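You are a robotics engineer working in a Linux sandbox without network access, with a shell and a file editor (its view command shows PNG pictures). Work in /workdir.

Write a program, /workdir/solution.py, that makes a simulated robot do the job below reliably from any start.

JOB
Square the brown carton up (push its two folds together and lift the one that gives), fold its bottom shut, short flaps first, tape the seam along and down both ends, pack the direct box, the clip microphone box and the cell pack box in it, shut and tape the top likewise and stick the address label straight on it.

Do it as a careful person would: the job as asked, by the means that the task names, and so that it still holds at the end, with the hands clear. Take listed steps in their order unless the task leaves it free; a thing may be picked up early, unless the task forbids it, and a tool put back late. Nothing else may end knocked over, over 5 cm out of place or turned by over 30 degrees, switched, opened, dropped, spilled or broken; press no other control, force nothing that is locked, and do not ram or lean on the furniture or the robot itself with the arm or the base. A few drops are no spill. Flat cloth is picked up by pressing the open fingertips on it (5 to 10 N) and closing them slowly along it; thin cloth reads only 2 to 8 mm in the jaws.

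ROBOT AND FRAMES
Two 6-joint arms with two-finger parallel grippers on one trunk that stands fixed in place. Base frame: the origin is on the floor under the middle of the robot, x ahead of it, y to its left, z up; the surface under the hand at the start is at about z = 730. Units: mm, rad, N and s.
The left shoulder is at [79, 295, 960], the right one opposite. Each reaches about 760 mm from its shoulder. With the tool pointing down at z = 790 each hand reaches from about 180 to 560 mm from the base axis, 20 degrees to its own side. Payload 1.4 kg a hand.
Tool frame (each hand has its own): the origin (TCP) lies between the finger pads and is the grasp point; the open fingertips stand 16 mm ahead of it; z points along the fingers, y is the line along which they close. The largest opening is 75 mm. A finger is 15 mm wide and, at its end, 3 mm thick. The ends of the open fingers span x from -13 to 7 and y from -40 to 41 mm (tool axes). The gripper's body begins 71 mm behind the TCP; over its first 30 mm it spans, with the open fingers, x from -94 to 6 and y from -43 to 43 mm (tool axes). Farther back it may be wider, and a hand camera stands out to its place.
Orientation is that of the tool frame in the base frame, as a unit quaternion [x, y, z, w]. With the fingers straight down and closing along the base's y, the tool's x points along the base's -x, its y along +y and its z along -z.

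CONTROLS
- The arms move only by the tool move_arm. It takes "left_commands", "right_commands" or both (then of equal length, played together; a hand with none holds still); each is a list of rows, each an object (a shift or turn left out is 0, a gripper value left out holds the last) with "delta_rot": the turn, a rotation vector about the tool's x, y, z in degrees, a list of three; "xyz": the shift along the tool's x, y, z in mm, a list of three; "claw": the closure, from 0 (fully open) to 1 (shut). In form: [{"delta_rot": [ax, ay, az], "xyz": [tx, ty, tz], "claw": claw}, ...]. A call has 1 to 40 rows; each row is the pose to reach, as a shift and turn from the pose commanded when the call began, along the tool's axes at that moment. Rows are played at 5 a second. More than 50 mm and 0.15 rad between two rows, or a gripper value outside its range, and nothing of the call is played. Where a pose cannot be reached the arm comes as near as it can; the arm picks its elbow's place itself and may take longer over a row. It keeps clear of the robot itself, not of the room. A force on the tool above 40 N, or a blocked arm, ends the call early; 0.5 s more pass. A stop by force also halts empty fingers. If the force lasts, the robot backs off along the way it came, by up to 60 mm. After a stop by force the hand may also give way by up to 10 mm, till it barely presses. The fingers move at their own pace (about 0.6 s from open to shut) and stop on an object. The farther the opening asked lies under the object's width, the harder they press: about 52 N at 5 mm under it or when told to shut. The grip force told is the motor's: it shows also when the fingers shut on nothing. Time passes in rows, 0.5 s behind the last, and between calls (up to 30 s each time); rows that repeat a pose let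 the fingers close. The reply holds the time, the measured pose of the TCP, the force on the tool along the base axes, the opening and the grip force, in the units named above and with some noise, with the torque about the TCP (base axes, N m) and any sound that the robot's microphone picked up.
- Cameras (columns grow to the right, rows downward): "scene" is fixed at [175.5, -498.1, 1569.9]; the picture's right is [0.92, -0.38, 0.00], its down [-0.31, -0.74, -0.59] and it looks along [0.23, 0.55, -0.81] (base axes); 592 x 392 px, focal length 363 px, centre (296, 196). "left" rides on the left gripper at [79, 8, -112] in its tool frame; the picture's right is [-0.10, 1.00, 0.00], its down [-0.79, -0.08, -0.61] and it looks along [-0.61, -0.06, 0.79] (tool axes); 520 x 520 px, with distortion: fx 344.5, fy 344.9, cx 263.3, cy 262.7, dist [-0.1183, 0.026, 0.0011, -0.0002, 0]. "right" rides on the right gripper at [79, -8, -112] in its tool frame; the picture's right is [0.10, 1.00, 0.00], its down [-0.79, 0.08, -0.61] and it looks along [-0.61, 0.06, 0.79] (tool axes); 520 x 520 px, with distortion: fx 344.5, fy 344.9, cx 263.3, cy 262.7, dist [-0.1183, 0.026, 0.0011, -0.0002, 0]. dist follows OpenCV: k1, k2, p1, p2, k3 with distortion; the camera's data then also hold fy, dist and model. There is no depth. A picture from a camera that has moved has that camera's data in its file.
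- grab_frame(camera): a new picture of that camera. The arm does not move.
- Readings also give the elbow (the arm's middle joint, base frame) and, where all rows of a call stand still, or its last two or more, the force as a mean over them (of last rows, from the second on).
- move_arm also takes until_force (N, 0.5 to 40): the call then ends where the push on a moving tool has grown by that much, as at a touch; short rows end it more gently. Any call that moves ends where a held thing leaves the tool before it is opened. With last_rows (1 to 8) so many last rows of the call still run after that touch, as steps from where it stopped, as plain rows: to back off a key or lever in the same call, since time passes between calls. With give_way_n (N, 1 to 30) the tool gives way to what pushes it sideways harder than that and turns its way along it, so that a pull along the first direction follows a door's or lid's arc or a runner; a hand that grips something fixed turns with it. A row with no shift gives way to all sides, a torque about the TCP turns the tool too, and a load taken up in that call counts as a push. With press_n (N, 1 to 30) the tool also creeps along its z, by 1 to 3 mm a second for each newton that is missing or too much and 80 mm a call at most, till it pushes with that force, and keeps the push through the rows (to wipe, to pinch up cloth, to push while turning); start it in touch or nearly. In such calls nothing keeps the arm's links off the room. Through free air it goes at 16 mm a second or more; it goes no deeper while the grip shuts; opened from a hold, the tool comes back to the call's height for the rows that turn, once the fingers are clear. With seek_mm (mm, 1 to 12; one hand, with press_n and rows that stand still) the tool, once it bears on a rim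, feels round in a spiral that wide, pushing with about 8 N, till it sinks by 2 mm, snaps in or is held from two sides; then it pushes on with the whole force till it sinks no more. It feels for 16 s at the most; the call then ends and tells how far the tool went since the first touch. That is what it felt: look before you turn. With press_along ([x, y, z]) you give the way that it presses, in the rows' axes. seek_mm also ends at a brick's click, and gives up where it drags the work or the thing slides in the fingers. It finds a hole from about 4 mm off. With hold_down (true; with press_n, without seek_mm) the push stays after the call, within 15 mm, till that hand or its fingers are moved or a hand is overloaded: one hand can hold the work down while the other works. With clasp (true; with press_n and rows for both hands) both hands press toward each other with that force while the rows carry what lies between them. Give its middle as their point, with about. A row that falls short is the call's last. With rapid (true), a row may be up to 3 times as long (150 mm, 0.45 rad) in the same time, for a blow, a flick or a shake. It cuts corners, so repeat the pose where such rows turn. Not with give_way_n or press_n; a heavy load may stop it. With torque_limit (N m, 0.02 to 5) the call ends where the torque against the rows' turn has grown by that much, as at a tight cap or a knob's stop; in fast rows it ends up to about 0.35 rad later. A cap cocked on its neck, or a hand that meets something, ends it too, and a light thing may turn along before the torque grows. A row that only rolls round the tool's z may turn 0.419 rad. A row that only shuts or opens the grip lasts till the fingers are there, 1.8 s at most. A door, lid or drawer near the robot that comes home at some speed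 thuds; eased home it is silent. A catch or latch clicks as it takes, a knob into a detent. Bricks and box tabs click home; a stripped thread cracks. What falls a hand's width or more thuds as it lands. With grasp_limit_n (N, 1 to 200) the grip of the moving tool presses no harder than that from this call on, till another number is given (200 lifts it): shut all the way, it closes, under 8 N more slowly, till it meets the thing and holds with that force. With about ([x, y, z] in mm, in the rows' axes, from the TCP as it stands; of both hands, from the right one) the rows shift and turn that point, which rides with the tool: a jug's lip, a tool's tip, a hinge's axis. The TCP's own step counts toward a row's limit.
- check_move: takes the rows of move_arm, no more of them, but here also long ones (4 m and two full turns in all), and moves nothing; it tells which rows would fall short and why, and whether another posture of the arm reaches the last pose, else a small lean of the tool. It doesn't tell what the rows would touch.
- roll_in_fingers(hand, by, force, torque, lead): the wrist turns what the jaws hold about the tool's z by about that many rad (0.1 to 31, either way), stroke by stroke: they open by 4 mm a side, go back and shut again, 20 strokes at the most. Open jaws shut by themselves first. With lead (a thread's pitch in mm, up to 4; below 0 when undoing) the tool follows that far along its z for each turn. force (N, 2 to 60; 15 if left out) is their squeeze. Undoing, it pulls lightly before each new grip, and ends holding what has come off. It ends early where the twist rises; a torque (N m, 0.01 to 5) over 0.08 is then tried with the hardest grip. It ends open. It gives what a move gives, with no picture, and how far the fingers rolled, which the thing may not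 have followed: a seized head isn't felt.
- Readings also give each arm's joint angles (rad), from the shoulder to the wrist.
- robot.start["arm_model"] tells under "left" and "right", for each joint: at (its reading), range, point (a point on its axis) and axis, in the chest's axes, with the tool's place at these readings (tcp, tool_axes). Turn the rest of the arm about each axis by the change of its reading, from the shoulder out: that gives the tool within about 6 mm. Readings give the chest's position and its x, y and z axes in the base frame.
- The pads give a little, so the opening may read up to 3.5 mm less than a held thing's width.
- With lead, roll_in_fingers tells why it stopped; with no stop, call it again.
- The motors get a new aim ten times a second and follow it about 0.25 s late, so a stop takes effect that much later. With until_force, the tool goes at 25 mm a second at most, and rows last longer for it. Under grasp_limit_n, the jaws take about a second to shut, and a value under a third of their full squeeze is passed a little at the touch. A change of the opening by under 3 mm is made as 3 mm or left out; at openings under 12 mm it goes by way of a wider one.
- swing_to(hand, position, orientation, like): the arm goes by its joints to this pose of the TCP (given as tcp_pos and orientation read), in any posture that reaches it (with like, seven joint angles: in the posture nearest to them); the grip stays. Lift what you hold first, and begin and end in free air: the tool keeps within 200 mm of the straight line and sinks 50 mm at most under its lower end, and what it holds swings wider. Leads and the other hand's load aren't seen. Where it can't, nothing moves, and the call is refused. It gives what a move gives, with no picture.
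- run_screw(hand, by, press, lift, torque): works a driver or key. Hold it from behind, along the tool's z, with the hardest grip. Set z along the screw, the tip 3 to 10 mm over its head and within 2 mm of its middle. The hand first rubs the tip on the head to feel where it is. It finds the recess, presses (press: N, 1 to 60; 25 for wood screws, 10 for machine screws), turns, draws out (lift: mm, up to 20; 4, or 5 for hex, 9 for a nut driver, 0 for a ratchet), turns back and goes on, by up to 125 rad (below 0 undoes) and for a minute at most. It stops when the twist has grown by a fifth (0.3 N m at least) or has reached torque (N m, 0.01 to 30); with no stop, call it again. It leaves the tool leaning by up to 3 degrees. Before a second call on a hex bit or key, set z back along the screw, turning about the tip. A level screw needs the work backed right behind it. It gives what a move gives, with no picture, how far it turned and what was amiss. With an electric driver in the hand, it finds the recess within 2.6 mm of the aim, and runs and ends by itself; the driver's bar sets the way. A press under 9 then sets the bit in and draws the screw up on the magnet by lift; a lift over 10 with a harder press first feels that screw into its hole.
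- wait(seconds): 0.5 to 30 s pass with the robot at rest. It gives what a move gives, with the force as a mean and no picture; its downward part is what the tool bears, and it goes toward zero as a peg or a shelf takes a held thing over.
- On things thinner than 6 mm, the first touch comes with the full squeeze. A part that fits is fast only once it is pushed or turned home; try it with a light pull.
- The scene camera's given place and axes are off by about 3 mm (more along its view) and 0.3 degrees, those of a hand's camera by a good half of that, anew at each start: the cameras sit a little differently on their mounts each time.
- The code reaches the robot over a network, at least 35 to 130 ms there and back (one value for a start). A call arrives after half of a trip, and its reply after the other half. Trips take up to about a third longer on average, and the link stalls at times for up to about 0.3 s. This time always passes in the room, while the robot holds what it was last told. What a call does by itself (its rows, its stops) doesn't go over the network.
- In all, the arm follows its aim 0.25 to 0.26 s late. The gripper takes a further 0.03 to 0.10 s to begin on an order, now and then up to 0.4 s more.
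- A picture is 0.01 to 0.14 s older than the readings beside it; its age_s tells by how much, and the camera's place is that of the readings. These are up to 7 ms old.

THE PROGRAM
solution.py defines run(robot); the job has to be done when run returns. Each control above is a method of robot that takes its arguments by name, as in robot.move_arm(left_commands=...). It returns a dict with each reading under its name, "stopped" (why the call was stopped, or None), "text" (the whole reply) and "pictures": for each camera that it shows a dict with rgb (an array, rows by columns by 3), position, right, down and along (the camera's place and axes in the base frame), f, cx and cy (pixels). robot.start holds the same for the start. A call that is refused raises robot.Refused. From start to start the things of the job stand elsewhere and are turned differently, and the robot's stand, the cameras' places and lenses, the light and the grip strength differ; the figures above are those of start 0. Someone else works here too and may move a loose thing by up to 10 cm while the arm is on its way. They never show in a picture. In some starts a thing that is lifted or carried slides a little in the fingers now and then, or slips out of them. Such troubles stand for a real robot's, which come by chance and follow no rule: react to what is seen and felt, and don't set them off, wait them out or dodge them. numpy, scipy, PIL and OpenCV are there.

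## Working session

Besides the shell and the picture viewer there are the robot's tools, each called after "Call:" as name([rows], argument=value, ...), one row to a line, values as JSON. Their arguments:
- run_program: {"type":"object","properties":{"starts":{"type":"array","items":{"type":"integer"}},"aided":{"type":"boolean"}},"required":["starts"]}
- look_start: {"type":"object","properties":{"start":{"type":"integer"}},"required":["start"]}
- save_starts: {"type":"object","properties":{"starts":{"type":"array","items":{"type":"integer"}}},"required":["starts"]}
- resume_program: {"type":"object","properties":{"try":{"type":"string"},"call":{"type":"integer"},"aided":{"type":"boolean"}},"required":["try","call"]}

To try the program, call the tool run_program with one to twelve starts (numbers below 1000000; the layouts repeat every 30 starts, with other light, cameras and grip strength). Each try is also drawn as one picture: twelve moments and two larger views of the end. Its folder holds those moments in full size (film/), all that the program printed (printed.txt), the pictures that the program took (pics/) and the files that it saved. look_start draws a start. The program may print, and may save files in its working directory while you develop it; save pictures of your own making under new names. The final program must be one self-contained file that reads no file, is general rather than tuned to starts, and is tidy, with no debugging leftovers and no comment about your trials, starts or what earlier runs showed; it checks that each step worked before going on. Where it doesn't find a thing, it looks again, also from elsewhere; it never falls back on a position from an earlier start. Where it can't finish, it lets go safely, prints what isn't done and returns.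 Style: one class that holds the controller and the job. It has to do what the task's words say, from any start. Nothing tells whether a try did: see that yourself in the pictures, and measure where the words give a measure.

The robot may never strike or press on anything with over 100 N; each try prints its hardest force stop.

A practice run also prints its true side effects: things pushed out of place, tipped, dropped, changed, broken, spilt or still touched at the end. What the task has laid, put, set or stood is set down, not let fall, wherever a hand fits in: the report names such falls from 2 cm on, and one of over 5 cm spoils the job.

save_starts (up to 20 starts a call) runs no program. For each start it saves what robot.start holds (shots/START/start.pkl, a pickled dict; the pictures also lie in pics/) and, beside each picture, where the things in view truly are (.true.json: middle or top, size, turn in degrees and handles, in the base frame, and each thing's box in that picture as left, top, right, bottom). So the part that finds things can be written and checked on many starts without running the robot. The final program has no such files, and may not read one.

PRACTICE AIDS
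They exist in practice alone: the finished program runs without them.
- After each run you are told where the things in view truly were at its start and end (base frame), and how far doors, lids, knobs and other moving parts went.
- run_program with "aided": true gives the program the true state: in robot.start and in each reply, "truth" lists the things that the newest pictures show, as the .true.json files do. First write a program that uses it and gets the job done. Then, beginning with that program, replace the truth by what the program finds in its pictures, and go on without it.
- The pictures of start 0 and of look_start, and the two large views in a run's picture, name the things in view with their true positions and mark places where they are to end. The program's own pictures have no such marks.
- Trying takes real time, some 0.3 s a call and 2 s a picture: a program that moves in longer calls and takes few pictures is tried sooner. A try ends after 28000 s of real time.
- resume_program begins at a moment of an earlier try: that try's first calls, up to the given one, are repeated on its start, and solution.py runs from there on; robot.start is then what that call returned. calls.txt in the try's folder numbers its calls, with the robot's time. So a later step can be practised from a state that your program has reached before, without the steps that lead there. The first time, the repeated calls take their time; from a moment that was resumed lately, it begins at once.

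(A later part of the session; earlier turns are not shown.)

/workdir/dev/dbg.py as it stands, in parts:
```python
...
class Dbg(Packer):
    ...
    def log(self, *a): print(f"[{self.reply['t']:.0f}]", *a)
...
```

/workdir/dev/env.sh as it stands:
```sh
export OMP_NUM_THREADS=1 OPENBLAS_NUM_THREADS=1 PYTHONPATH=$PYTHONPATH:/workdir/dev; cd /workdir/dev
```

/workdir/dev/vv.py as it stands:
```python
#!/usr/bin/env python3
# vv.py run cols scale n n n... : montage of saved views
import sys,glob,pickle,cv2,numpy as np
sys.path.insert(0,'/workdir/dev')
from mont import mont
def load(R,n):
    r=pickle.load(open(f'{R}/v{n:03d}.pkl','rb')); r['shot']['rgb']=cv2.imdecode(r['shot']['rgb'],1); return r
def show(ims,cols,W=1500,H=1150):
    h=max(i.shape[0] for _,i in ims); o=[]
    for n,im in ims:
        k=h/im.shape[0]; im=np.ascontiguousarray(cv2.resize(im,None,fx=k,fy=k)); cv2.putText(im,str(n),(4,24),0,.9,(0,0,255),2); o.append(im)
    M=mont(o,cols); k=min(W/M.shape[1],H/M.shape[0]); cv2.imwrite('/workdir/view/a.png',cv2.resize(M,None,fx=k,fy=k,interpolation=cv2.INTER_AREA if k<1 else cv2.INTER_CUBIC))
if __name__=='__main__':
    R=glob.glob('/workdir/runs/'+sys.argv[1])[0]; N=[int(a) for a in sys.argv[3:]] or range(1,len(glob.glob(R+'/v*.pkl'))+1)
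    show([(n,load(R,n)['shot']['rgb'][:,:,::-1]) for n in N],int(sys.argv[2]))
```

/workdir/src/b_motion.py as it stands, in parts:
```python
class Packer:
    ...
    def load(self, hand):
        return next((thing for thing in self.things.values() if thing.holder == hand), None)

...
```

Call:
run_program(starts=[102,104,105,107,108,109], aided=true)

```text
start 102: the program ran to its end; ended at 293 s after 155 calls; force stops 0; side effects: none; picture: runs/100_start102/film.png
truly, at the start (base frame, mm): brown carton middle [331.0, -172.0, 732.0], turned -83.0 degrees; direct box middle [403.0, 186.0, 748.0], turned 135.0 degrees; brown carton inside top [286.0, -177.0, 803.0], turned -83.0 degrees; clip microphone box middle [284.0, 18.0, 746.0], turned 63.0 degrees; cell pack box middle [593.0, -21.0, 745.0], turned 50.0 degrees; address label middle [514.0, 127.0, 805.0], turned -106.0 degrees; brown carton left wall middle [327.0, -142.0, 738.0], turned to 2.0 degrees (shut 90.0, open 0.0); brown carton back wall middle [348.0, -311.0, 741.0], turned to 178.0 degrees (shut 90.0, open 0.0); brown carton front bottom flap middle [245.0, -182.0, 732.0], turned to 0.0 degrees (shut 90.0, open 0.0); brown carton left bottom flap middle [245.0, -152.0, 738.0], turned to 0.0 degrees (shut 90.0, open 0.0); brown carton front top flap middle [416.0, -161.0, 732.0], turned to 0.0 degrees (shut 90.0, open 0.0); brown carton back bottom flap middle [262.0, -321.0, 741.0], turned to 0.0 degrees (shut 90.0, open 0.0); brown carton left top flap middle [409.0, -132.0, 738.0], turned to 0.0 degrees (shut 90.0, open 0.0); brown carton back top flap middle [434.0, -300.0, 741.0], turned to 0.0 degrees (shut 90.0, open 0.0); blue tape gun middle [403.0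, -539.0, 759.0], turned -4.0 degrees; carton leaflet middle [737.0, -307.0, 863.0], turned -92.0 degrees
truly, at the end (base frame, mm): brown carton middle [284.0, -113.0, 732.0], turned -66.0 degrees; direct box middle [403.0, 186.0, 748.0], turned 135.0 degrees; brown carton inside top [243.0, -131.0, 803.0], turned -66.0 degrees; clip microphone box middle [276.0, 39.0, 746.0], turned 48.0 degrees; cell pack box middle [593.0, -21.0, 745.0], turned 50.0 degrees; address label middle [514.0, 127.0, 805.0], turned -106.0 degrees; blue tape gun middle [357.0, -560.0, 759.0], turned 20.0 degrees
truly, parts that move: brown carton left wall turns from 90 (shut) to 0 (open) degrees: 2 at the start, 2 to 2 on the way, 2 at the end; brown carton back wall turns from 90 (shut) to 0 (open) degrees: 178 at the start, 178 to 178 on the way, 178 at the end; brown carton front bottom flap turns from 90 (shut) to 0 (open) degrees: 0 at the start, 0 to 0.1 on the way, 0.1 at the end; brown carton left bottom flap turns from 90 (shut) to 0 (open) degrees: 0 at the start, 0 to 0.1 on the way, 0.1 at the end; brown carton front top flap turns from 90 (shut) to 0 (open) degrees: 0 at the start, 0 to 0 on the way, 0 at the end; brown carton back bottom flap turns from 90 (shut) to 0 (open) degrees: 0 at the start, 0 to 0.1 on the way, 0.1 at the end; brown carton left top flap turns from 90 (shut) to 0 (open) degrees: 0 at the start, 0 to 0.1 on the way, 0.1 at the end; brown carton back top flap turns from 90 (shut) to 0 (open) degrees: 0 at the start, 0 to 0.1 on the way, 0.1 at the end

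start 104: the program ran to its end; ended at 488 s after 207 calls; force stops 0; side effects: none; picture: runs/100_start104/film.png
truly, at the start (base frame, mm): brown carton middle [376.0, -62.0, 732.0], turned -36.0 degrees; direct box middle [387.0, 261.0, 748.0], turned 39.0 degrees; brown carton inside top [350.0, -98.0, 803.0], turned -36.0 degrees; clip microphone box middle [261.0, 229.0, 746.0], turned -52.0 degrees; cell pack box middle [443.0, 138.0, 745.0], turned -87.0 degrees; address label middle [562.0, 114.0, 805.0], turned -75.0 degrees; brown carton left bottom flap middle [303.0, -111.0, 738.0], turned to 0.0 degrees (shut 90.0, open 0.0); brown carton left wall middle [352.0, -45.0, 738.0], turned to 2.0 degrees (shut 90.0, open 0.0); brown carton front bottom flap middle [325.0, -132.0, 732.0], turned to 0.0 degrees (shut 90.0, open 0.0); brown carton left top flap middle [400.0, 22.0, 738.0], turned to 0.0 degrees (shut 90.0, open 0.0); brown carton front top flap middle [427.0, 7.0, 732.0], turned to 0.0 degrees (shut 90.0, open 0.0); label feeder middle [598.0, 124.0, 767.0], turned -75.0 degrees; brown carton back bottom flap middle [439.0, -214.0, 741.0], turned to 0.0 degrees (shut 90.0, open 0.0); brown carton back wall middle [489.0, -145.0, 741.0], turned to 178.0 degrees (shut 90.0, open 0.0); brown carton back top flap middle [540.0, -75.0, 741.0], turned to 0.0 degrees (shut 90.0, open 0.0); blue tape gun middle [408.0, -405.0, 759.0], turned 0.0 degrees
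truly, at the end (base frame, mm): direct box middle [387.0, 261.0, 748.0], turned 39.0 degrees; brown carton inside top [350.0, -98.0, 803.0], turned -36.0 degrees; clip microphone box middle [261.0, 229.0, 746.0], turned -52.0 degrees; cell pack box middle [443.0, 138.0, 745.0], turned -87.0 degrees; address label middle [562.0, 114.0, 805.0], turned -75.0 degrees; blue tape gun middle [394.0, -558.0, 759.0], turned 20.0 degrees
truly, parts that move: brown carton left bottom flap turns from 90 (shut) to 0 (open) degrees: 0 at the start, 0 to 0 on the way, 0 at the end; brown carton left wall turns from 90 (shut) to 0 (open) degrees: 2 at the start, 2 to 2 on the way, 2 at the end; brown carton front bottom flap turns from 90 (shut) to 0 (open) degrees: 0 at the start, 0 to 0 on the way, 0 at the end; brown carton left top flap turns from 90 (shut) to 0 (open) degrees: 0 at the start, 0 to 0 on the way, 0 at the end; brown carton front top flap turns from 90 (shut) to 0 (open) degrees: 0 at the start, 0 to 0 on the way, 0 at the end; brown carton back bottom flap turns from 90 (shut) to 0 (open) degrees: 0 at the start, 0 to 0 on the way, 0 at the end; brown carton back wall turns from 90 (shut) to 0 (open) degrees: 178 at the start, 178 to 178 on the way, 178 at the end; brown carton back top flap turns from 90 (shut) to 0 (open) degrees: 0 at the start, 0 to 0 on the way, 0 at the end

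start 105: the program ran to its end; ended at 456 s after 241 calls; force stops 0; side effects: post gun is still touched; picture: runs/100_start105/film.png
truly, at the start (base frame, mm): brown carton middle [516.0, -152.0, 732.0], turned -77.0 degrees; direct box middle [584.0, 73.0, 748.0], turned -145.0 degrees; brown carton inside top [473.0, -162.0, 803.0], turned -77.0 degrees; clip microphone box middle [397.0, 187.0, 746.0], turned 59.0 degrees; cell pack box middle [550.0, 212.0, 745.0], turned -114.0 degrees; address label middle [696.0, 101.0, 805.0], turned -87.0 degrees; brown carton left bottom flap middle [429.0, -142.0, 738.0], turned to 0.0 degrees (shut 90.0, open 0.0); brown carton front bottom flap middle [432.0, -172.0, 732.0], turned to 0.0 degrees (shut 90.0, open 0.0); brown carton left wall middle [510.0, -123.0, 738.0], turned to 2.0 degrees (shut 90.0, open 0.0); brown carton back bottom flap middle [464.0, -308.0, 741.0], turned to 0.0 degrees (shut 90.0, open 0.0); brown carton left top flap middle [590.0, -105.0, 738.0], turned to 0.0 degrees (shut 90.0, open 0.0); brown carton front top flap middle [601.0, -133.0, 732.0], turned to 0.0 degrees (shut 90.0, open 0.0); brown carton back wall middle [548.0, -289.0, 741.0], turned to 178.0 degrees (shut 90.0, open 0.0); brown carton back top flap middle [632.0, -269.0, 741.0], turned to 0.0 degrees (shut 90.0, open 0.0)
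truly, at the end (base frame, mm): direct box middle [584.0, 73.0, 748.0], turned -145.0 degrees; brown carton inside top [473.0, -162.0, 803.0], turned -77.0 degrees; clip microphone box middle [397.0, 187.0, 746.0], turned 59.0 degrees; cell pack box middle [550.0, 212.0, 745.0], turned -114.0 degrees; address label middle [696.0, 101.0, 805.0], turned -87.0 degrees; blue tape gun middle [455.0, -536.0, 817.0], turned -45.0 degrees; brown carton right bottom flap middle [474.0, -337.0, 734.0], turned to -0.0 degrees (shut 90.0, open 0.0); brown carton back bottom flap middle [464.0, -308.0, 741.0], turned to 0.0 degrees (shut 90.0, open 0.0); brown carton right wall middle [555.0, -318.0, 734.0], turned to 2.0 degrees (shut 90.0, open 0.0); brown carton back wall middle [548.0, -289.0, 741.0], turned to 178.0 degrees (shut 90.0, open 0.0); brown carton back top flap middle [632.0, -269.0, 741.0], turned to 0.0 degrees (shut 90.0, open 0.0); brown carton front bottom flap middle [432.0, -172.0, 732.0], turned to 0.0 degrees (shut 90.0, open 0.0); brown carton left bottom flap middle [429.0, -142.0, 738.0], turned to 0.0 degrees (shut 90.0, open 0.0); brown carton left wall middle [510.0, -123.0, 738.0], turned to 2.0 degrees (shut 90.0, open 0.0); brown carton front top flap middle [601.0, -133.0, 732.0], turned to 0.0 degrees (shut 90.0, open 0.0)
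truly, parts that move: brown carton left bottom flap turns from 90 (shut) to 0 (open) degrees: 0 at the start, 0 to 0 on the way, 0 at the end; brown carton front bottom flap turns from 90 (shut) to 0 (open) degrees: 0 at the start, 0 to 0 on the way, 0 at the end; brown carton left wall turns from 90 (shut) to 0 (open) degrees: 2 at the start, 2 to 2 on the way, 2 at the end; brown carton back bottom flap turns from 90 (shut) to 0 (open) degrees: 0 at the start, 0 to 0 on the way, 0 at the end; brown carton left top flap turns from 90 (shut) to 0 (open) degrees: 0 at the start, 0 to 0 on the way, 0 at the end; brown carton front top flap turns from 90 (shut) to 0 (open) degrees: 0 at the start, 0 to 0 on the way, 0 at the end; brown carton back wall turns from 90 (shut) to 0 (open) degrees: 178 at the start, 178 to 178 on the way, 178 at the end; brown carton back top flap turns from 90 (shut) to 0 (open) degrees: 0 at the start, 0 to 0 on the way, 0 at the end

start 107: the program ran to its end; ended at 497 s after 247 calls; force stops 0; side effects: post gun is still touched; picture: runs/100_start107/film.png
truly, at the start (base frame, mm): brown carton middle [397.0, -239.0, 732.0], turned -6.0 degrees; direct box middle [473.0, 82.0, 748.0], turned 82.0 degrees; brown carton inside top [392.0, -284.0, 803.0], turned -6.0 degrees; clip microphone box middle [375.0, 55.0, 746.0], turned 99.0 degrees; cell pack box middle [451.0, -54.0, 745.0], turned -3.0 degrees; address label middle [571.0, 57.0, 805.0], turned -86.0 degrees; brown carton left wall middle [367.0, -236.0, 738.0], turned to 2.0 degrees (shut 90.0, open 0.0); brown carton left bottom flap middle [358.0, -318.0, 738.0], turned to 0.0 degrees (shut 90.0, open 0.0); brown carton left top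 flap middle [377.0, -154.0, 738.0], turned to 0.0 degrees (shut 90.0, open 0.0); brown carton front bottom flap middle [388.0, -325.0, 732.0], turned to 0.0 degrees (shut 90.0, open 0.0); brown carton front top flap middle [407.0, -153.0, 732.0], turned to 0.0 degrees (shut 90.0, open 0.0); brown carton back wall middle [536.0, -255.0, 741.0], turned to 178.0 degrees (shut 90.0, open 0.0); brown carton back bottom flap middle [527.0, -341.0, 741.0], turned to 0.0 degrees (shut 90.0, open 0.0); brown carton back top flap middle [546.0, -169.0, 741.0], turned to 0.0 degrees (shut 90.0, open 0.0); blue tape gun middle [494.0, -592.0, 759.0], turned 29.0 degrees
truly, at the end (base frame, mm): direct box middle [473.0, 82.0, 748.0], turned 82.0 degrees; brown carton inside top [379.0, -242.0, 803.0], turned -4.0 degrees; clip microphone box middle [375.0, 55.0, 746.0], turned 99.0 degrees; cell pack box middle [451.0, -54.0, 745.0], turned -3.0 degrees; address label middle [571.0, 57.0, 805.0], turned -86.0 degrees; blue tape gun middle [430.0, -536.0, 817.0], turned -62.0 degrees; brown carton front bottom flap middle [376.0, -284.0, 732.0], turned to 0.4 degrees (shut 90.0, open 0.0); brown carton back bottom flap middle [516.0, -294.0, 740.0], turned to 0.5 degrees (shut 90.0, open 0.0); brown carton left bottom flap middle [346.0, -278.0, 738.0], turned to -0.1 degrees (shut 90.0, open 0.0); brown carton back wall middle [522.0, -208.0, 741.0], turned to 178.0 degrees (shut 90.0, open 0.0); brown carton left wall middle [352.0, -196.0, 738.0], turned to 2.0 degrees (shut 90.0, open 0.0); brown carton left top flap middle [358.0, -113.0, 738.0], turned to 0.0 degrees (shut 90.0, open 0.0); brown carton front top flap middle [389.0, -112.0, 732.0], turned to 0.0 degrees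 (shut 90.0, open 0.0); brown carton back top flap middle [528.0, -122.0, 741.0], turned to -0.3 degrees (shut 90.0, open 0.0)
truly, parts that move: brown carton left wall turns from 90 (shut) to 0 (open) degrees: 2 at the start, 2 to 2 on the way, 2 at the end; brown carton left bottom flap turns from 90 (shut) to 0 (open) degrees: 0 at the start, -0.1 to 0 on the way, -0.1 at the end; brown carton left top flap turns from 90 (shut) to 0 (open) degrees: 0 at the start, 0 to 0 on the way, 0 at the end; brown carton front bottom flap turns from 90 (shut) to 0 (open) degrees: 0 at the start, 0 to 0.4 on the way, 0.4 at the end; brown carton front top flap turns from 90 (shut) to 0 (open) degrees: 0 at the start, 0 to 0 on the way, 0 at the end; brown carton back wall turns from 90 (shut) to 0 (open) degrees: 178 at the start, 178 to 178 on the way, 178 at the end; brown carton back bottom flap turns from 90 (shut) to 0 (open) degrees: 0 at the start, 0 to 0.5 on the way, 0.5 at the end; brown carton back top flap turns from 90 (shut) to 0 (open) degrees: 0 at the start, -0.3 to 0 on the way, -0.3 at the end

start 108: the program ran to its end; ended at 357 s after 198 calls; force stops 0; side effects: post gun is still touched; picture: runs/100_start108/film.png
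truly, at the start (base frame, mm): brown carton middle [435.0, -209.0, 732.0], turned -76.0 degrees; direct box middle [402.0, -9.0, 748.0], turned 173.0 degrees; brown carton inside top [392.0, -220.0, 803.0], turned -76.0 degrees; clip microphone box middle [413.0, 102.0, 746.0], turned 113.0 degrees; cell pack box middle [528.0, 62.0, 745.0], turned 106.0 degrees; address label middle [671.0, 33.0, 805.0], turned -111.0 degrees; brown carton left bottom flap middle [348.0, -200.0, 738.0], turned to 0.0 degrees (shut 90.0, open 0.0); brown carton front bottom flap middle [351.0, -230.0, 732.0], turned to 0.0 degrees (shut 90.0, open 0.0); brown carton left wall middle [428.0, -180.0, 738.0], turned to 2.0 degrees (shut 90.0, open 0.0); brown carton back bottom flap middle [385.0, -366.0, 741.0], turned to 0.0 degrees (shut 90.0, open 0.0); brown carton left top flap middle [508.0, -160.0, 738.0], turned to 0.0 degrees (shut 90.0, open 0.0); brown carton front top flap middle [519.0, -188.0, 732.0], turned to 0.0 degrees (shut 90.0, open 0.0); brown carton back wall middle [469.0, -345.0, 741.0], turned to 178.0 degrees (shut 90.0, open 0.0); brown carton back top flap middle [553.0, -324.0, 741.0], turned to 0.0 degrees (shut 90.0, open 0.0)
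truly, at the end (base frame, mm): brown carton middle [435.0, -208.0, 732.0], turned -76.0 degrees; direct box middle [402.0, -9.0, 748.0], turned 173.0 degrees; brown carton inside top [391.0, -218.0, 803.0], turned -76.0 degrees; clip microphone box middle [413.0, 102.0, 746.0], turned 113.0 degrees; cell pack box middle [528.0, 62.0, 745.0], turned 106.0 degrees; address label middle [671.0, 33.0, 805.0], turned -111.0 degrees; blue tape gun middle [454.0, -596.0, 817.0], turned -72.0 degrees; brown carton back bottom flap middle [385.0, -364.0, 740.0], turned to 0.4 degrees (shut 90.0, open 0.0); brown carton back wall middle [469.0, -343.0, 741.0], turned to 178.0 degrees (shut 90.0, open 0.0); brown carton back top flap middle [552.0, -322.0, 741.0], turned to 0.0 degrees (shut 90.0, open 0.0); brown carton front bottom flap middle [351.0, -229.0, 732.0], turned to 0.2 degrees (shut 90.0, open 0.0); brown carton left bottom flap middle [347.0, -198.0, 738.0], turned to 0.1 degrees (shut 90.0, open 0.0); brown carton left wall middle [427.0, -178.0, 738.0], turned to 2.0 degrees (shut 90.0, open 0.0); brown carton front top flap middle [518.0, -187.0, 732.0], turned to 0.4 degrees (shut 90.0, open 0.0)
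truly, parts that move: brown carton left bottom flap turns from 90 (shut) to 0 (open) degrees: 0 at the start, 0 to 0.1 on the way, 0.1 at the end; brown carton front bottom flap turns from 90 (shut) to 0 (open) degrees: 0 at the start, 0 to 0.2 on the way, 0.2 at the end; brown carton left wall turns from 90 (shut) to 0 (open) degrees: 2 at the start, 2 to 2 on the way, 2 at the end; brown carton back bottom flap turns from 90 (shut) to 0 (open) degrees: 0 at the start, 0 to 0.5 on the way, 0.4 at the end; brown carton left top flap turns from 90 (shut) to 0 (open) degrees: 0 at the start, 0 to 0 on the way, -0 at the end; brown carton front top flap turns from 90 (shut) to 0 (open) degrees: 0 at the start, 0 to 0.4 on the way, 0.4 at the end; brown carton back wall turns from 90 (shut) to 0 (open) degrees: 178 at the start, 178 to 178 on the way, 178 at the end; brown carton back top flap turns from 90 (shut) to 0 (open) degrees: 0 at the start, 0 to 0 on the way, 0 at the end

start 109: the program ran to its end; ended at 571 s after 268 calls; force stops 1, the hardest at 40 N; side effects: post gun is still touched; picture: runs/100_start109/film.png
truly, at the start (base frame, mm): brown carton middle [470.0, -167.0, 732.0], turned -74.0 degrees; direct box middle [503.0, 94.0, 748.0], turned 171.0 degrees; brown carton inside top [427.0, -179.0, 803.0], turned -74.0 degrees; clip microphone box middle [401.0, 42.0, 746.0], turned 97.0 degrees; cell pack box middle [650.0, 32.0, 745.0], turned -141.0 degrees; address label middle [745.0, 45.0, 805.0], turned -94.0 degrees; brown carton left bottom flap middle [382.0, -161.0, 738.0], turned to 0.0 degrees (shut 90.0, open 0.0); brown carton front bottom flap middle [387.0, -191.0, 732.0], turned to 0.0 degrees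 (shut 90.0, open 0.0); brown carton back bottom flap middle [425.0, -325.0, 741.0], turned to 0.0 degrees (shut 90.0, open 0.0); brown carton left wall middle [461.0, -138.0, 738.0], turned to 2.0 degrees (shut 90.0, open 0.0); brown carton back wall middle [508.0, -301.0, 741.0], turned to 178.0 degrees (shut 90.0, open 0.0); brown carton left top flap middle [541.0, -115.0, 738.0], turned to 0.0 degrees (shut 90.0, open 0.0); brown carton front top flap middle [553.0, -143.0, 732.0], turned to 0.0 degrees (shut 90.0, open 0.0); brown carton back top flap middle [591.0, -277.0, 741.0], turned to 0.0 degrees (shut 90.0, open 0.0)
truly, at the end (base frame, mm): direct box middle [503.0, 94.0, 748.0], turned 171.0 degrees; brown carton inside top [430.0, -37.0, 803.0], turned -90.0 degrees; clip microphone box middle [403.0, 118.0, 746.0], turned 95.0 degrees; cell pack box middle [650.0, 32.0, 745.0], turned -141.0 degrees; address label middle [745.0, 45.0, 805.0], turned -94.0 degrees; blue tape gun middle [414.0, -538.0, 780.0], turned 121.0 degrees; brown carton back wall middle [476.0, -176.0, 741.0], turned to 178.0 degrees (shut 90.0, open 0.0); brown carton back bottom flap middle [390.0, -177.0, 740.0], turned to 0.1 degrees (shut 90.0, open 0.0); brown carton back top flap middle [562.0, -176.0, 740.0], turned to 0.5 degrees (shut 90.0, open 0.0)
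truly, parts that move: brown carton left bottom flap turns from 90 (shut) to 0 (open) degrees: 0 at the start, 0 to 0.1 on the way, 0.1 at the end; brown carton front bottom flap turns from 90 (shut) to 0 (open) degrees: 0 at the start, 0 to 0.2 on the way, 0.2 at the end; brown carton back bottom flap turns from 90 (shut) to 0 (open) degrees: 0 at the start, 0 to 0.1 on the way, 0.1 at the end; brown carton left wall turns from 90 (shut) to 0 (open) degrees: 2 at the start, 2 to 2 on the way, 2 at the end; brown carton back wall turns from 90 (shut) to 0 (open) degrees: 178 at the start, 178 to 178 on the way, 178 at the end; brown carton left top flap turns from 90 (shut) to 0 (open) degrees: 0 at the start, 0 to 0.1 on the way, 0.1 at the end; brown carton front top flap turns from 90 (shut) to 0 (open) degrees: 0 at the start, 0 to 0 on the way, 0 at the end; brown carton back top flap turns from 90 (shut) to 0 (open) degrees: 0 at the start, 0 to 0.5 on the way, 0.5 at the end
```

```bash
cd /workdir; for d in runs/100_*; do echo == $d; grep -a "DROP\|FOUND\|TROUBLE\|READY\|stopped\|STOP" $d/log.txt | cut -c1-200; done; tail -5 /tmp/dry.txt | cut -c1-250
```

```text
== runs/100_start102
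[162] DROP 0
[174] FOUND (452 -541 779) yaw 90 up (4 -9 0) m0.75 view 32 {'centre': [450.0, -537.0, 779.0], 'yaw': 90.0, 'tilt': 90}
[183] TROUBLE the fingers have missed the gun
[197] FOUND (459 -542 779) yaw 99 up (4 -9 0) m0.74 view 36 {'centre': [457.0, -537.0, 779.0], 'yaw': 99.0, 'tilt': 90}
[236] FOUND (388 -516 763) yaw -126 up (0 0 10) m0.78 view 46 {'centre': [384.0, -513.0, 759.0], 'yaw': -127.0, 'tilt': 0}
[258] TROUBLE the gun has slid in the fingers
[293] READY {'centre': [357.0, -560.0, 759.0], 'yaw': 20.0, 'tilt': 0}
== runs/100_start104
[166] DROP 0
[194] FOUND (499 -473 779) yaw 119 up (4 -9 0) m0.76 view 33 {'centre': [500.0, -468.0, 779.0], 'yaw': 119.0, 'tilt': 90}
[245] FOUND (502 -481 779) yaw 119 up (4 -9 0) m0.87 view 42 {'centre': [504.0, -476.0, 779.0], 'yaw': 118.0, 'tilt': 90}
[316] FOUND (507 -493 779) yaw 119 up (4 -9 0) m0.71 view 52 {'centre': [509.0, -488.0, 779.0], 'yaw': 118.0, 'tilt': 90}
[426] FOUND (497 -426 778) yaw 120 up (3 -9 -1) m0.54 view 66 {'centre': [496.0, -420.0, 792.0], 'yaw': 117.0, 'tilt': 90}
[460] FOUND (427 -489 759) yaw -170 up (0 0 10) m0.78 view 74 {'centre': [426.0, -485.0, 759.0], 'yaw': -169.0, 'tilt': 0}
[488] READY {'centre': [394.0, -558.0, 759.0], 'yaw': 20.0, 'tilt': 0}
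== runs/100_start105
[164] STOP stopped in row 6 (right hand): the held thing left the tool; the commanded pose is now the measured one ['<module>', 'run', 'f', 'take', 'move']
[166] TROUBLE a move was stopped: stopped in row 6 (right hand): the held thing left the tool; the commanded pose is now the measured one
[166] DROP 0
[186] FOUND (482 -571 759) yaw 38 up (0 0 10) m0.60 view 33 {'centre': [490.0, -567.0, 759.0], 'yaw': 40.0, 'tilt': 0}
[194] READY {'centre': [490.0, -567.0, 759.0], 'yaw': 40.0, 'tilt': 0}
[210] DROP 1
[254] TROUBLE the gun is not to be seen
[276] FOUND (381 -627 755) yaw 118 up (1 0 -10) m0.74 view 52 {'centre': [381.0, -621.0, 757.0], 'yaw': 117.0, 'tilt': 176}
[314] FOUND (449 -603 754) yaw 30 up (0 0 -10) m0.75 view 64 {'centre': [452.0, -595.0, 757.0], 'yaw': 30.0, 'tilt': 176}
[357] FOUND (459 -543 816) yaw -58 up (-7 -7 0) m0.67 view 75 {'centre': [463.0, -542.0, 817.0], 'yaw': -61.0, 'tilt': 90}
[369] TROUBLE the fingers have missed the gun
[386] FOUND (452 -548 817) yaw -48 up (-7 -7 0) m0.51 view 81 {'centre': [453.0, -546.0, 817.0], 'yaw': -50.0, 'tilt': 90}
[396] TROUBLE the fingers have missed the gun
[442] FOUND (448 -541 817) yaw -38 up (-7 -7 0) m0.48 view 90 {'centre': [450.0, -540.0, 817.0], 'yaw': -43.0, 'tilt': 90}
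[456] TROUBLE the fingers have missed the gun
== runs/100_start107
[144] DROP 0
[156] FOUND (577 -471 764) yaw 128 up (1 0 10) m0.84 view 26 {'centre': [577.0, -471.0, 762.0], 'yaw': 128.0, 'tilt': 4}
[220] READY {'centre': [451.0, -597.0, 759.0], 'yaw': 41.0, 'tilt': 0}
[235] STOP stopped in row 21 (right hand): the held thing left the tool; the commanded pose is now the measured one ['_run_module_as_main', '_run_code', '<module>', 'run', 'follow']
[237] TROUBLE a move was stopped: stopped in row 21 (right hand): the held thing left the tool; the commanded pose is now the measured one
[237] DROP 1
[248] FOUND (566 -486 779) yaw 146 up (4 -9 0) m0.76 view 43 {'centre': [568.0, -486.0, 779.0], 'yaw': 145.0, 'tilt': 90}
[309] TROUBLE the gun is not to be seen
[334] FOUND (490 -440 817) yaw 152 up (-7 -7 0) m0.77 view 54 {'centre': [492.0, -444.0, 817.0], 'yaw': 151.0, 'tilt': 90}
[351] STOP stopped in row 10 (right hand): the held thing left the tool; the commanded pose is now the measured one ['right_gun', 'f', 'set_down', 'travel', 'follow']
[353] TROUBLE a move was stopped: stopped in row 10 (right hand): the held thing left the tool; the commanded pose is now the measured one
[388] FOUND (349 -696 753) yaw 169 up (0 0 -10) m0.77 view 62 {'centre': [350.0, -696.0, 757.0], 'yaw': 167.0, 'tilt': 176}
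[418] FOUND (422 -600 756) yaw 29 up (0 0 -10) m0.79 view 70 {'centre': [422.0, -602.0, 757.0], 'yaw': 34.0, 'tilt': 176}
[460] FOUND (421 -540 817) yaw -57 up (-7 -7 0) m0.61 view 81 {'centre': [419.0, -544.0, 817.0], 'yaw': -58.0, 'tilt': 90}
[471] TROUBLE the fingers have missed the gun
[487] FOUND (428 -535 817) yaw -60 up (-7 -7 0) m0.60 view 87 {'centre': [426.0, -538.0, 817.0], 'yaw': -60.0, 'tilt': 90}
[497] TROUBLE the fingers have missed the gun
== runs/100_start108
[170] DROP 0
[182] FOUND (520 -513 758) yaw 138 up (0 0 -10) m0.85 view 32 {'centre': [514.0, -517.0, 757.0], 'yaw': 138.0, 'tilt': 176}
[214] FOUND (460 -598 756) yaw 26 up (0 0 -10) m0.80 view 42 {'centre': [455.0, -599.0, 757.0], 'yaw': 27.0, 'tilt': 176}
[239] TROUBLE the gun has slid in the fingers
[250] FOUND (442 -600 756) yaw 25 up (0 0 -10) m0.70 view 50 {'centre': [437.0, -600.0, 757.0], 'yaw': 27.0, 'tilt': 176}
[289] FOUND (432 -607 819) yaw -59 up (-7 -7 0) m0.54 view 60 {'centre': [424.0, -612.0, 817.0], 'yaw': -61.0, 'tilt': 90}
[300] TROUBLE the fingers have missed the gun
[317] FOUND (445 -603 817) yaw -59 up (-7 -7 0) m0.49 view 66 {'centre': [433.0, -606.0, 817.0], 'yaw': -64.0, 'tilt': 90}
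[328] TROUBLE the fingers have missed the gun
[345] FOUND (458 -595 817) yaw -69 up (-7 -7 0) m0.62 view 72 {'centre': [448.0, -598.0, 817.0], 'yaw': -70.0, 'tilt': 90}
[357] TROUBLE the fingers have missed the gun
== runs/100_start109
[173] DROP 0
[211] FOUND (573 -501 759) yaw 78 up (0 0 10) m0.72 view 35 {'centre': [579.0, -499.0, 759.0], 'yaw': 79.0, 'tilt': 0}
[259] READY {'centre': [487.0, -563.0, 759.0], 'yaw': 40.0, 'tilt': 0}
[276] DROP 1
[288] FOUND (478 -508 779) yaw 107 up (4 -9 0) m0.87 view 51 {'centre': [485.0, -507.0, 779.0], 'yaw': 106.0, 'tilt': 90}
[314] FOUND (485 -518 779) yaw 108 up (4 -9 0) m0.77 view 57 {'centre': [492.0, -517.0, 779.0], 'yaw': 107.0, 'tilt': 90}
[328] STOP stopped in row 4 (right hand): the force on the tool passed its limit at 40 N (the readings are from after the stop); the commanded pose is now the me ['tow', 'f', 'drag', 'play', 'move']
[330] TROUBLE a move was stopped: stopped in row 4 (right hand): the force on the tool passed its limit at 40 N (the readings are from after the stop); the commanded pose is now the measured one
[361] FOUND (483 -528 779) yaw 106 up (4 -9 0) m0.83 view 62 {'centre': [490.0, -527.0, 779.0], 'yaw': 106.0, 'tilt': 90}
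[454] FOUND (417 -529 779) yaw 119 up (4 -9 0) m0.57 view 73 {'centre': [423.0, -528.0, 779.0], 'yaw': 119.0, 'tilt': 90}
[467] TROUBLE the fingers have missed the gun
[507] FOUND (415 -531 779) yaw 120 up (4 -9 0) m0.65 view 80 {'centre': [421.0, -531.0, 779.0], 'yaw': 120.0, 'tilt': 90}
[519] TROUBLE the fingers have missed the gun
[559] FOUND (413 -535 779) yaw 122 up (4 -9 0) m0.65 view 87 {'centre': [419.0, -534.0, 779.0], 'yaw': 122.0, 'tilt': 90}
[571] TROUBLE the fingers have missed the gun
The label is 0 degrees off the line of the seam.
The label is 0 degrees off the line of the seam.
The label is 0 degrees off the line of the seam.
The label is 0 degrees off the line of the seam.
59 21s t(422,-137,-3) p(419,45,0) s(440,-160,-6) fold_long_flaps:ls-10
```

```bash
cd /workdir; . dev/env.sh; python3 - <<'EOF'
import glob,re
for s in (102,105,107,108,109,104):
    L=open(f'/workdir/runs/100_start{s}/log.txt',errors='ignore').read().split('\n')
    for i,l in enumerate(L):
        if 'missed' in l or 'slid in' in l:
            print(s,'|',' || '.join(x[:150] for x in L[i-2:i+1]))
EOF
head -c 600 /workdir/runs/100_start108/calls.txt; sed -n 1,60p dbg.py | cut -c1-220; grep -v "label is 0" /tmp/dry.txt | cut -c1-200
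```

```text
102 | [174] FOUND (452 -541 779) yaw 90 up (4 -9 0) m0.75 view 32 {'centre': [450.0, -537.0, 779.0], 'yaw': 90.0, 'tilt': 90} || [174] take right gun || [183] TROUBLE the fingers have missed the gun
102 | [236] take right gun || [251]  grip gun v50 m0.71 d4.2 by(-3 0 26) 4deg (390 -512 768) e(4 -3 7) || [258] TROUBLE the gun has slid in the fingers
105 | [357] FOUND (459 -543 816) yaw -58 up (-7 -7 0) m0.67 view 75 {'centre': [463.0, -542.0, 817.0], 'yaw': -61.0, 'tilt': 90} || [357] take right gun || [369] TROUBLE the fingers have missed the gun
105 | [386] FOUND (452 -548 817) yaw -48 up (-7 -7 0) m0.51 view 81 {'centre': [453.0, -546.0, 817.0], 'yaw': -50.0, 'tilt': 90} || [386] take right gun || [396] TROUBLE the fingers have missed the gun
105 | [442] FOUND (448 -541 817) yaw -38 up (-7 -7 0) m0.48 view 90 {'centre': [450.0, -540.0, 817.0], 'yaw': -43.0, 'tilt': 90} || [442] take right gun || [456] TROUBLE the fingers have missed the gun
107 | [460] FOUND (421 -540 817) yaw -57 up (-7 -7 0) m0.61 view 81 {'centre': [419.0, -544.0, 817.0], 'yaw': -58.0, 'tilt': 90} || [460] take right gun || [471] TROUBLE the fingers have missed the gun
107 | [487] FOUND (428 -535 817) yaw -60 up (-7 -7 0) m0.60 view 87 {'centre': [426.0, -538.0, 817.0], 'yaw': -60.0, 'tilt': 90} || [487] take right gun || [497] TROUBLE the fingers have missed the gun
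108 | [231]  grip gun v46 m0.59 d2.6 by(-15 -1 16) 0deg (481 -583 795) e(13 6 -3) || [239]  see gun s47,r48 ok m0.61 d1.6 (443 -600 756) e(5 1 -1) 2 tilt176 || [239] TROUBLE the gun has slid in the fingers
108 | [289] FOUND (432 -607 819) yaw -59 up (-7 -7 0) m0.54 view 60 {'centre': [424.0, -612.0, 817.0], 'yaw': -61.0, 'tilt': 90} || [289] take right gun || [300] TROUBLE the fingers have missed the gun
108 | [317] FOUND (445 -603 817) yaw -59 up (-7 -7 0) m0.49 view 66 {'centre': [433.0, -606.0, 817.0], 'yaw': -64.0, 'tilt': 90} || [317] take right gun || [328] TROUBLE the fingers have missed the gun
108 | [345] FOUND (458 -595 817) yaw -69 up (-7 -7 0) m0.62 view 72 {'centre': [448.0, -598.0, 817.0], 'yaw': -70.0, 'tilt': 90} || [345] take right gun || [357] TROUBLE the fingers have missed the gun
109 | [454] FOUND (417 -529 779) yaw 119 up (4 -9 0) m0.57 view 73 {'centre': [423.0, -528.0, 779.0], 'yaw': 119.0, 'tilt': 90} || [454] take right gun || [467] TROUBLE the fingers have missed the gun
109 | [507] FOUND (415 -531 779) yaw 120 up (4 -9 0) m0.65 view 80 {'centre': [421.0, -531.0, 779.0], 'yaw': 120.0, 'tilt': 90} || [507] take right gun || [519] TROUBLE the fingers have missed the gun
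109 | [559] FOUND (413 -535 779) yaw 122 up (4 -9 0) m0.65 view 87 {'centre': [419.0, -534.0, 779.0], 'yaw': 122.0, 'tilt': 90} || [559] take right gun || [571] TROUBLE the fingers have missed the gun
1 3.2 s move_arm
2 6.6 s move_arm
3 6.7 s grab_frame
4 11.2 s move_arm
5 11.3 s grab_frame
6 15.6 s move_arm
7 15.7 s grab_frame
8 22.6 s move_arm
9 22.7 s grab_frame
10 26.2 s move_arm
11 26.3 s grab_frame
12 32.2 s move_arm
13 32.3 s grab_frame
14 35.6 s move_arm
15 35.7 s grab_frame
16 41.1 s move_arm
17 41.2 s grab_frame
18 46.9 s move_arm
19 47.0 s grab_frame
20 50.1 s move_arm
21 50.2 s grab_frame
22 50.3 s grab_frame
23 55.2 s move_arm
24 58.8 s move_arm
25 58.9 s grab_frame
26 64.4 s move_arm
27 64.5 s grab_frame
28 69.6 s move_arm
29 69.7 s grab_frame
30 72.4 s move_arm
31 72.5 s grab

# ================================================================ dev only
import os, sys, pickle, base64, zlib, time, traceback
np.set_printoptions(suppress=True, linewidth=200, precision=1)
if os.path.exists('.link'): sys.stdout = open('log.txt', 'w', buffering=1)
KNOWN = {'stops so far', 'stopped', 'text', 't', 'truth', 'pictures', 'chest position', 'chest axes', 'heard'} | {h + k for h in HANDS for k in ('_tcp_pos', '_orientation', '_contact_force', '_wrist_torque', '_width', '_
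class Dbg(Packer):
    npic = 0; truth = {}; fresh = {}
    def mount(self, hand): return None if STATE else super().mount(hand)
    def log(self, *a): print(f"[{self.reply['t']:.0f}]", *a)
    def call(self, control, **a):
        r = super().call(control, **a)
        ex = {k: v for k, v in r.items() if k not in KNOWN and 'joints allow' not in k and 'mean force' not in k}
        if r.get('stopped'): self.log('STOP', str(r['stopped'])[:150], [f.name for f in traceback.extract_stack()[-7:-2]])
        elif ex: self.log('EXTRA', str(ex)[:200], [f.name for f in traceback.extract_stack()[-7:-2]])
        return r
    def picture(self, camera):
        r = self.robot.grab_frame(camera=camera); self.npic += 1
        self.fresh = {t['name']: t for t in r.get('truth', [])}; self.truth = {**self.truth, **self.fresh}
        self.seen = {**(self.seen if getattr(self, 'seen_t', 0) == self.reply['t'] else {}), **self.fresh}; self.seen_t = self.reply['t']
        shot = r['pictures'][camera]
        rec = dict(camera=camera, shot={**shot, 'rgb': cv2.imencode('.png', shot['rgb'])[1]}, reply={k: v for k, v in self.reply.items() if k not in ('pictures', 'truth', 'text')}, truth=self.fresh, error=copy.deepcopy(s
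        pickle.dump(rec, open(f'v{self.npic:03d}.pkl', 'wb'))
        v = self.view_of(camera, shot); v.n = self.npic
        return v
    def carton_truth(self, T):
        a = 90
        for n, f in (('left wall', lambda v: v), ('right wall', lambda v: v), ('back wall', lambda v: 180 - v)):
            if 'brown carton ' + n in T: a = f(T['brown carton ' + n]['now'])
        e = vec(-cos(a), sin(a), 0); O = {'front': vec(0, -2, 0), 'back': vec(0, 2, 0), 'left': 2 * np.cross(e, UP), 'right': -2 * np.cross(e, UP)}
        M = []; Q = []; s = f'a{a:.0f}'
        for w, m in {'left': vec(100, 0, 0), 'right': vec(-100, 0, 0), 'front': -70 * e, 'back': 70 * e}.items():
            t = T.get('brown carton' if w == 'front' else f'brown carton {w} wall')
            if t: M.append(m + O[w]); Q.append(t['centre'])
            for end, sg in (('top', 1), ('bottom', -1)):
                t = T.get(f'brown carton {w} {end} flap')
                if t: M.append(m + O[w] + vec(0, 0, sg * (51 if w in ('front', 'back') else 47))); Q.append(t['pivot'])
        for end in ('bottom', 'top'): s += ' ' + end[0] + '/'.join(f"{T[k]['now']:.0f}" if k in T else '?' for k in [f'brown carton {w} {end} flap' for w in ('left', 'right', 'front', 'back')])
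        M = np.array(M); Q = np.array(Q, float)
        if len(M) < 3: return None, None, s
        R = Rotation.align_vectors(Q - Q.mean(0), M - M.mean(0))[0].as_matrix(); return Q.mean(0) - R @ M.mean(0), R, s
    def versus(self, thing):
        T = self.seen; o = f'{fmt(thing.p)}'
        if thing.name == 'carton':
            p, R, s = self.carton_truth(T); o += f" y{bearing(thing.R[:, 0]) - 90:.0f} s{thing.shape[0]:.0f}"
            if p is not None: o += f" e{fmt(thing.p - p)}{fmt(np.degrees(turn_between(np.eye(3), thing.R @ R.T)))} {s}"
        elif NAMES.get(thing.name, thing.name) in T:
            t = T[NAMES.get(thing.name, thing.name)]; o += f" e{fmt(thing.p - t['centre'])}"
            if not thing.holder: o += f" {wrap(bearing(thing.R[:, 0]) - t['yaw'], 180):.0f} tilt{t.get('tilt')}"
        return o
    def place(self, thing, views, *a, **k):
        old = thing.p; r = super().place(thing, views, *a, **k)
        if VERBOSE or (not r and len(views) > 1) or (r and thing.name == 'carton') or np.linalg.norm(thing.p - old) > 5:
            self.log(' see', thing.name[:6], ','.join(f'{v.camera[0]}{v.n}' for v in views), 'ok' if r else 'NO', f'm{thing.match:.2f} d{thing.doubt:.1f}', self.versus(thing))
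        return r
    def check_grip(self, hand):
        t = self.load(hand); old = t.grip; super().check_grip(hand)
        p, R = compose(t.grip, invert(old)); self.log(' grip', t.name[:6], f'v{self.npic} m{t.match:.2f} d{t.doubt:.1f} by{fmt(t.grip[0] - old[0])} {np.degrees(np.linalg.norm(turn_between(np.eye(3), R))):.0f}deg', self.v
    def roll(self, *stages):
30 38s t(422,-146,-3) p(419,45,0) s(440,-160,-6) fold_long_flaps:ls-12 lay_tape:rcfee-6
61 23s t(422,-137,-3) p(419,36,0) s(440,-133,0) 
62 30s t(422,-119,-3) p(410,45,0) s(440,-124,0) fold_long_flaps:ls-13
63 20s t(422,-146,-3) p(419,45,0) s(440,-160,-6) fold_long_flaps:ls-12
64 26s t(422,-146,-6) p(437,45,0) s(440,-124,0) fold_long_flaps:ls-10
65 25s t(440,-128,3) p(410,45,0) s(440,-124,0) fold_long_flaps:ls-10
36 22s t(422,-128,-3) p(410,45,0) s(449,-133,0) fold_long_flaps:ls-11
67 20s t(422,-128,-3) p(410,45,0) s(440,-124,0) fold_long_flaps:ls-9
68 24s t(413,-137,-3) p(410,45,0) s(482,-210,-0) fold_long_flaps:ls-10
69 20s t(422,-119,-3) p(410,45,0) s(476,-149,-3) fold_long_flaps:ls-8
70 25s t(413,-137,-3) p(410,45,0) s(449,-133,0) fold_long_flaps:ls-12
71 21s t(431,-128,-3) p(419,36,0) s(440,-124,0) fold_long_flaps:ls-11
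72 27s t(413,-128,-3) p(374,18,3) s(368,-187,-3) square:lcfee-2 fold_long_flaps:ls-9
73 26s t(431,-128,-3) p(428,27,0) s(440,-160,-6) 
44 23s t(440,-119,0) p(419,9,0) s(386,-214,-12) 
75 23s t(431,-128,-3) p(428,45,0) s(440,-133,0) fold_long_flaps:ls-7
46 22s t(431,-119,0) p(419,45,0) s(429,-157,-0) 
47 23s t(422,-128,-3) p(419,36,0) s(431,-79,9) 
78 21s t(413,-128,-3) p(410,45,0) s(449,-133,0) fold_long_flaps:ls-11
49 21s t(422,-128,-3) p(419,45,0) s(449,-133,0) 
80 18s t(422,-128,-3) p(419,45,0) s(422,-142,0) 
51 29s t(422,-119,-3) p(428,45,0) s(449,-151,-3) fold_long_flaps:ls-10
52 31s t(440,-110,3) p(455,45,0) s(476,-160,0) drag:ls-13 tip_by_flap:rs-6 fold_long_flaps:ls-22
53 28s t(422,-119,-3) p(392,36,3) s(386,-115,9) fold_long_flaps:ls-11
54 23s t(422,-128,-3) p(410,36,0) s(440,-160,-6) drag:ls-22 fold_long_flaps:ls-16 lay_tape:rcplat-1
85 24s t(413,-128,-3) p(410,45,0) s(431,-133,0) fold_long_flaps:ls-11
56 24s t(440,-128,3) p(410,45,0) s(431,-133,0) fold_long_flaps:ls-11
57 21s t(431,-128,-3) p(428,45,0) s(432,-186,-14) 
58 19s t(413,-146,-3) p(410,45,0) s(438,-105,-0) fold_long_flaps:ls-14
59 21s t(422,-137,-3) p(419,45,0) s(440,-160,-6) fold_long_flaps:ls-10
```

```bash
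cd /workdir; . dev/env.sh; python3 - <<'EOF'
from vv import *
import pickle
ims=[]
for s,N in ((102,(33,34,37,38,39,40)),(105,(76,77,78)),(107,(82,83)),(108,(61,62)),(109,(74,75,76)),(104,(67,68,69,70))):
    for n in N:
        r=load(f'/workdir/runs/100_start{s}',n); q=r['reply']
        print(s,n,r['camera'],q['t'],'w',q['right_width'],'f',q['right_gripper_force'],q['right_tcp_pos'])
        if r['camera']=='right': ims.append((f'{s}:{n}',r['shot']['rgb'][:,:,::-1]))
show(ims,5,1400,700)
EOF
grep -a -A3 "take right" /workdir/runs/100_start10[247]/log.txt | grep -a " grip" | cut -c1-160; grep -n "def grip" -A16 ../src/b_motion.py
```

```text
102 33 scene 179.4 w 74.8 f 0.0 [448.8, -594.8, 848.4]
102 34 right 179.4 w 74.8 f 0.0 [448.8, -594.8, 848.4]
102 37 scene 202.7 w 75.0 f 0.0 [463.9, -596.5, 847.5]
102 38 right 202.7 w 75.0 f 0.0 [463.9, -596.5, 847.5]
102 39 right 209.7 w 33.8 f 60.0 [465.9, -598.3, 819.6]
102 40 right 215.7 w 33.8 f 60.1 [446.5, -496.4, 820.5]
105 76 scene 363.1 w 74.9 f 0.0 [456.6, -529.3, 931.2]
105 77 right 363.1 w 74.9 f 0.0 [456.6, -529.3, 931.2]
105 78 right 377.5 w 74.9 f 0.0 [315.0, -524.6, 977.0]
107 82 scene 466.0 w 75.0 f 0.1 [411.1, -536.8, 931.6]
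107 83 right 466.0 w 75.0 f 0.1 [411.1, -536.8, 931.6]
108 61 scene 295.2 w 74.6 f 0.1 [418.1, -599.8, 935.2]
108 62 right 295.2 w 74.6 f 0.1 [418.1, -599.8, 935.2]
109 74 scene 461.7 w 75.1 f 0.1 [443.7, -578.9, 847.1]
109 75 right 461.7 w 75.1 f 0.1 [443.7, -578.9, 847.1]
109 76 right 477.9 w 75.1 f 0.1 [277.6, -494.1, 994.5]
104 67 scene 436.6 w 74.9 f 0.1 [522.9, -473.6, 853.6]
104 68 right 436.6 w 74.9 f 0.1 [522.9, -473.6, 853.6]
104 69 right 443.6 w 32.0 f 59.3 [519.5, -475.4, 822.4]
104 70 right 447.7 w 32.0 f 58.6 [468.8, -549.6, 816.3]
/workdir/runs/100_start102/log.txt-[136]  grip gun v24 m0.93 d8.7 by(0 0 0) 0deg (405 -542 789) e(2 -3 1)
/workdir/runs/100_start102/log.txt-[138]  grip gun v25 m0.93 d8.7 by(0 0 0) 0deg (360 -560 790) e(2 -2 1)
/workdir/runs/100_start102/log.txt-[156]  grip gun v30 m0.94 d3.7 by(0 0 0) 0deg (356 -564 791) e(-1 -4 2)
/workdir/runs/100_start102/log.txt-[210]  grip gun v39 m0.83 d1.7 by(0 0 0) 0deg (463 -543 812) e(3 -4 2)
/workdir/runs/100_start102/log.txt-[216]  grip gun v40 m0.95 d1.5 by(0 0 0) 0deg (420 -540 802) e(3 -1 5)
/workdir/runs/100_start102/log.txt-[251]  grip gun v50 m0.71 d4.2 by(-3 0 26) 4deg (390 -512 768) e(4 -3 7)
/workdir/runs/100_start102/log.txt-[277]  grip gun v55 m0.73 d3.6 by(0 0 0) 0deg (388 -510 794) e(4 -3 6)
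/workdir/runs/100_start102/log.txt-[284]  grip gun v56 m0.95 d3.8 by(0 0 0) 0deg (360 -561 795) e(0 -2 6)
/workdir/runs/100_start104/log.txt-[138]  grip gun v24 m0.86 d3.6 by(0 0 0) 0deg (405 -408 789) e(-3 -4 1)
/workdir/runs/100_start104/log.txt-[140]  grip gun v25 m0.86 d3.6 by(0 0 0) 0deg (390 -562 792) e(-4 -4 1)
/workdir/runs/100_start104/log.txt-[160]  grip gun v30 m0.92 d4.3 by(0 0 0) 0deg (389 -562 789) e(-4 -6 1)
/workdir/runs/100_start104/log.txt-[444]  grip gun v69 m0.78 d2.1 by(0 0 0) 0deg (498 -425 810) e(1 -4 -12)
/workdir/runs/100_start104/log.txt-[448]  grip gun v70 m0.80 d2.3 by(0 0 0) 0deg (422 -540 803) e(-2 -15 -6)
/workdir/runs/100_start104/log.txt-[474]  grip gun v77 m0.52 d5.1 by(0 0 0) 0deg (428 -491 789) e(0 -6 2)
/workdir/runs/100_start104/log.txt-[479]  grip gun v78 m0.98 d3.8 by(0 0 0) 0deg (390 -561 790) e(-2 -4 3)
/workdir/runs/100_start107/log.txt-[138]  grip gun v24 m0.94 d4.1 by(0 0 0) 0deg (492 -591 788) e(-3 4 1)
/workdir/runs/100_start107/log.txt-[207]  grip gun v34 m0.89 d2.7 by(0 0 0) 0deg (555 -406 795) e(4 -2 4)
/workdir/runs/100_start107/log.txt-[210]  grip gun v35 m0.77 d2.7 by(4 1 -1) 2deg (453 -591 794) e(0 4 2)
/workdir/runs/100_start107/log.txt-[230]  grip gun v41 m0.93 d3.8 by(0 0 0) 0deg (451 -595 795) e(-1 5 6)
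/workdir/runs/100_start107/log.txt-[348]  grip gun v57 m0.75 d3.3 by(0 0 0) 0deg (485 -441 847) e(-4 4 1)
/workdir/runs/100_start107/log.txt-[401]  grip gun v65 m0.50 d3.3 by(0 0 0) 0deg (355 -693 782) e(9 3 -3)
/workdir/runs/100_start107/log.txt-[436]  grip gun v73 m0.62 d2.2 by(-6 -1 4) 3deg (428 -595 801) e(-2 3 1)
/workdir/runs/100_start107/log.txt-[441]  grip gun v75 m0.62 d2.9 by(-8 0 8) 5deg (426 -545 839) e(4 6 -4)
272:    def grip(self, hand, width, **options):
273-        self.play({hand: [self.aim[hand]] * 3}, {hand: width}, **options)
274-
275-    def travel(self, hand, goal, width=None, hold=1):
276-        """Takes an arm through free air to a pose or a posture, sending the other arm aside if need be."""
277-        goal = self.posture(hand, goal) if isinstance(goal, tuple) else goal
278-        other, widest = OTHER[hand], max(self.width[hand], width or 0)
279-        if hand in self.adrift:
280-            self.anchor(hand)
281-        for room in (22, 22, 22, 8):
282-            clear = self.clearance(hand, goal, width=widest) > -8 and self.apart(hand, goal, widest) > 0
283-            way = self.route(hand, goal, widest, room) if clear or room < 22 else None
284-            if way and self.follow(hand, way, width, hold):
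285-                return
286-            if way:
287-                self.back_off(hand)
288-            if other not in self.busy and not self.at_rest(other):
```

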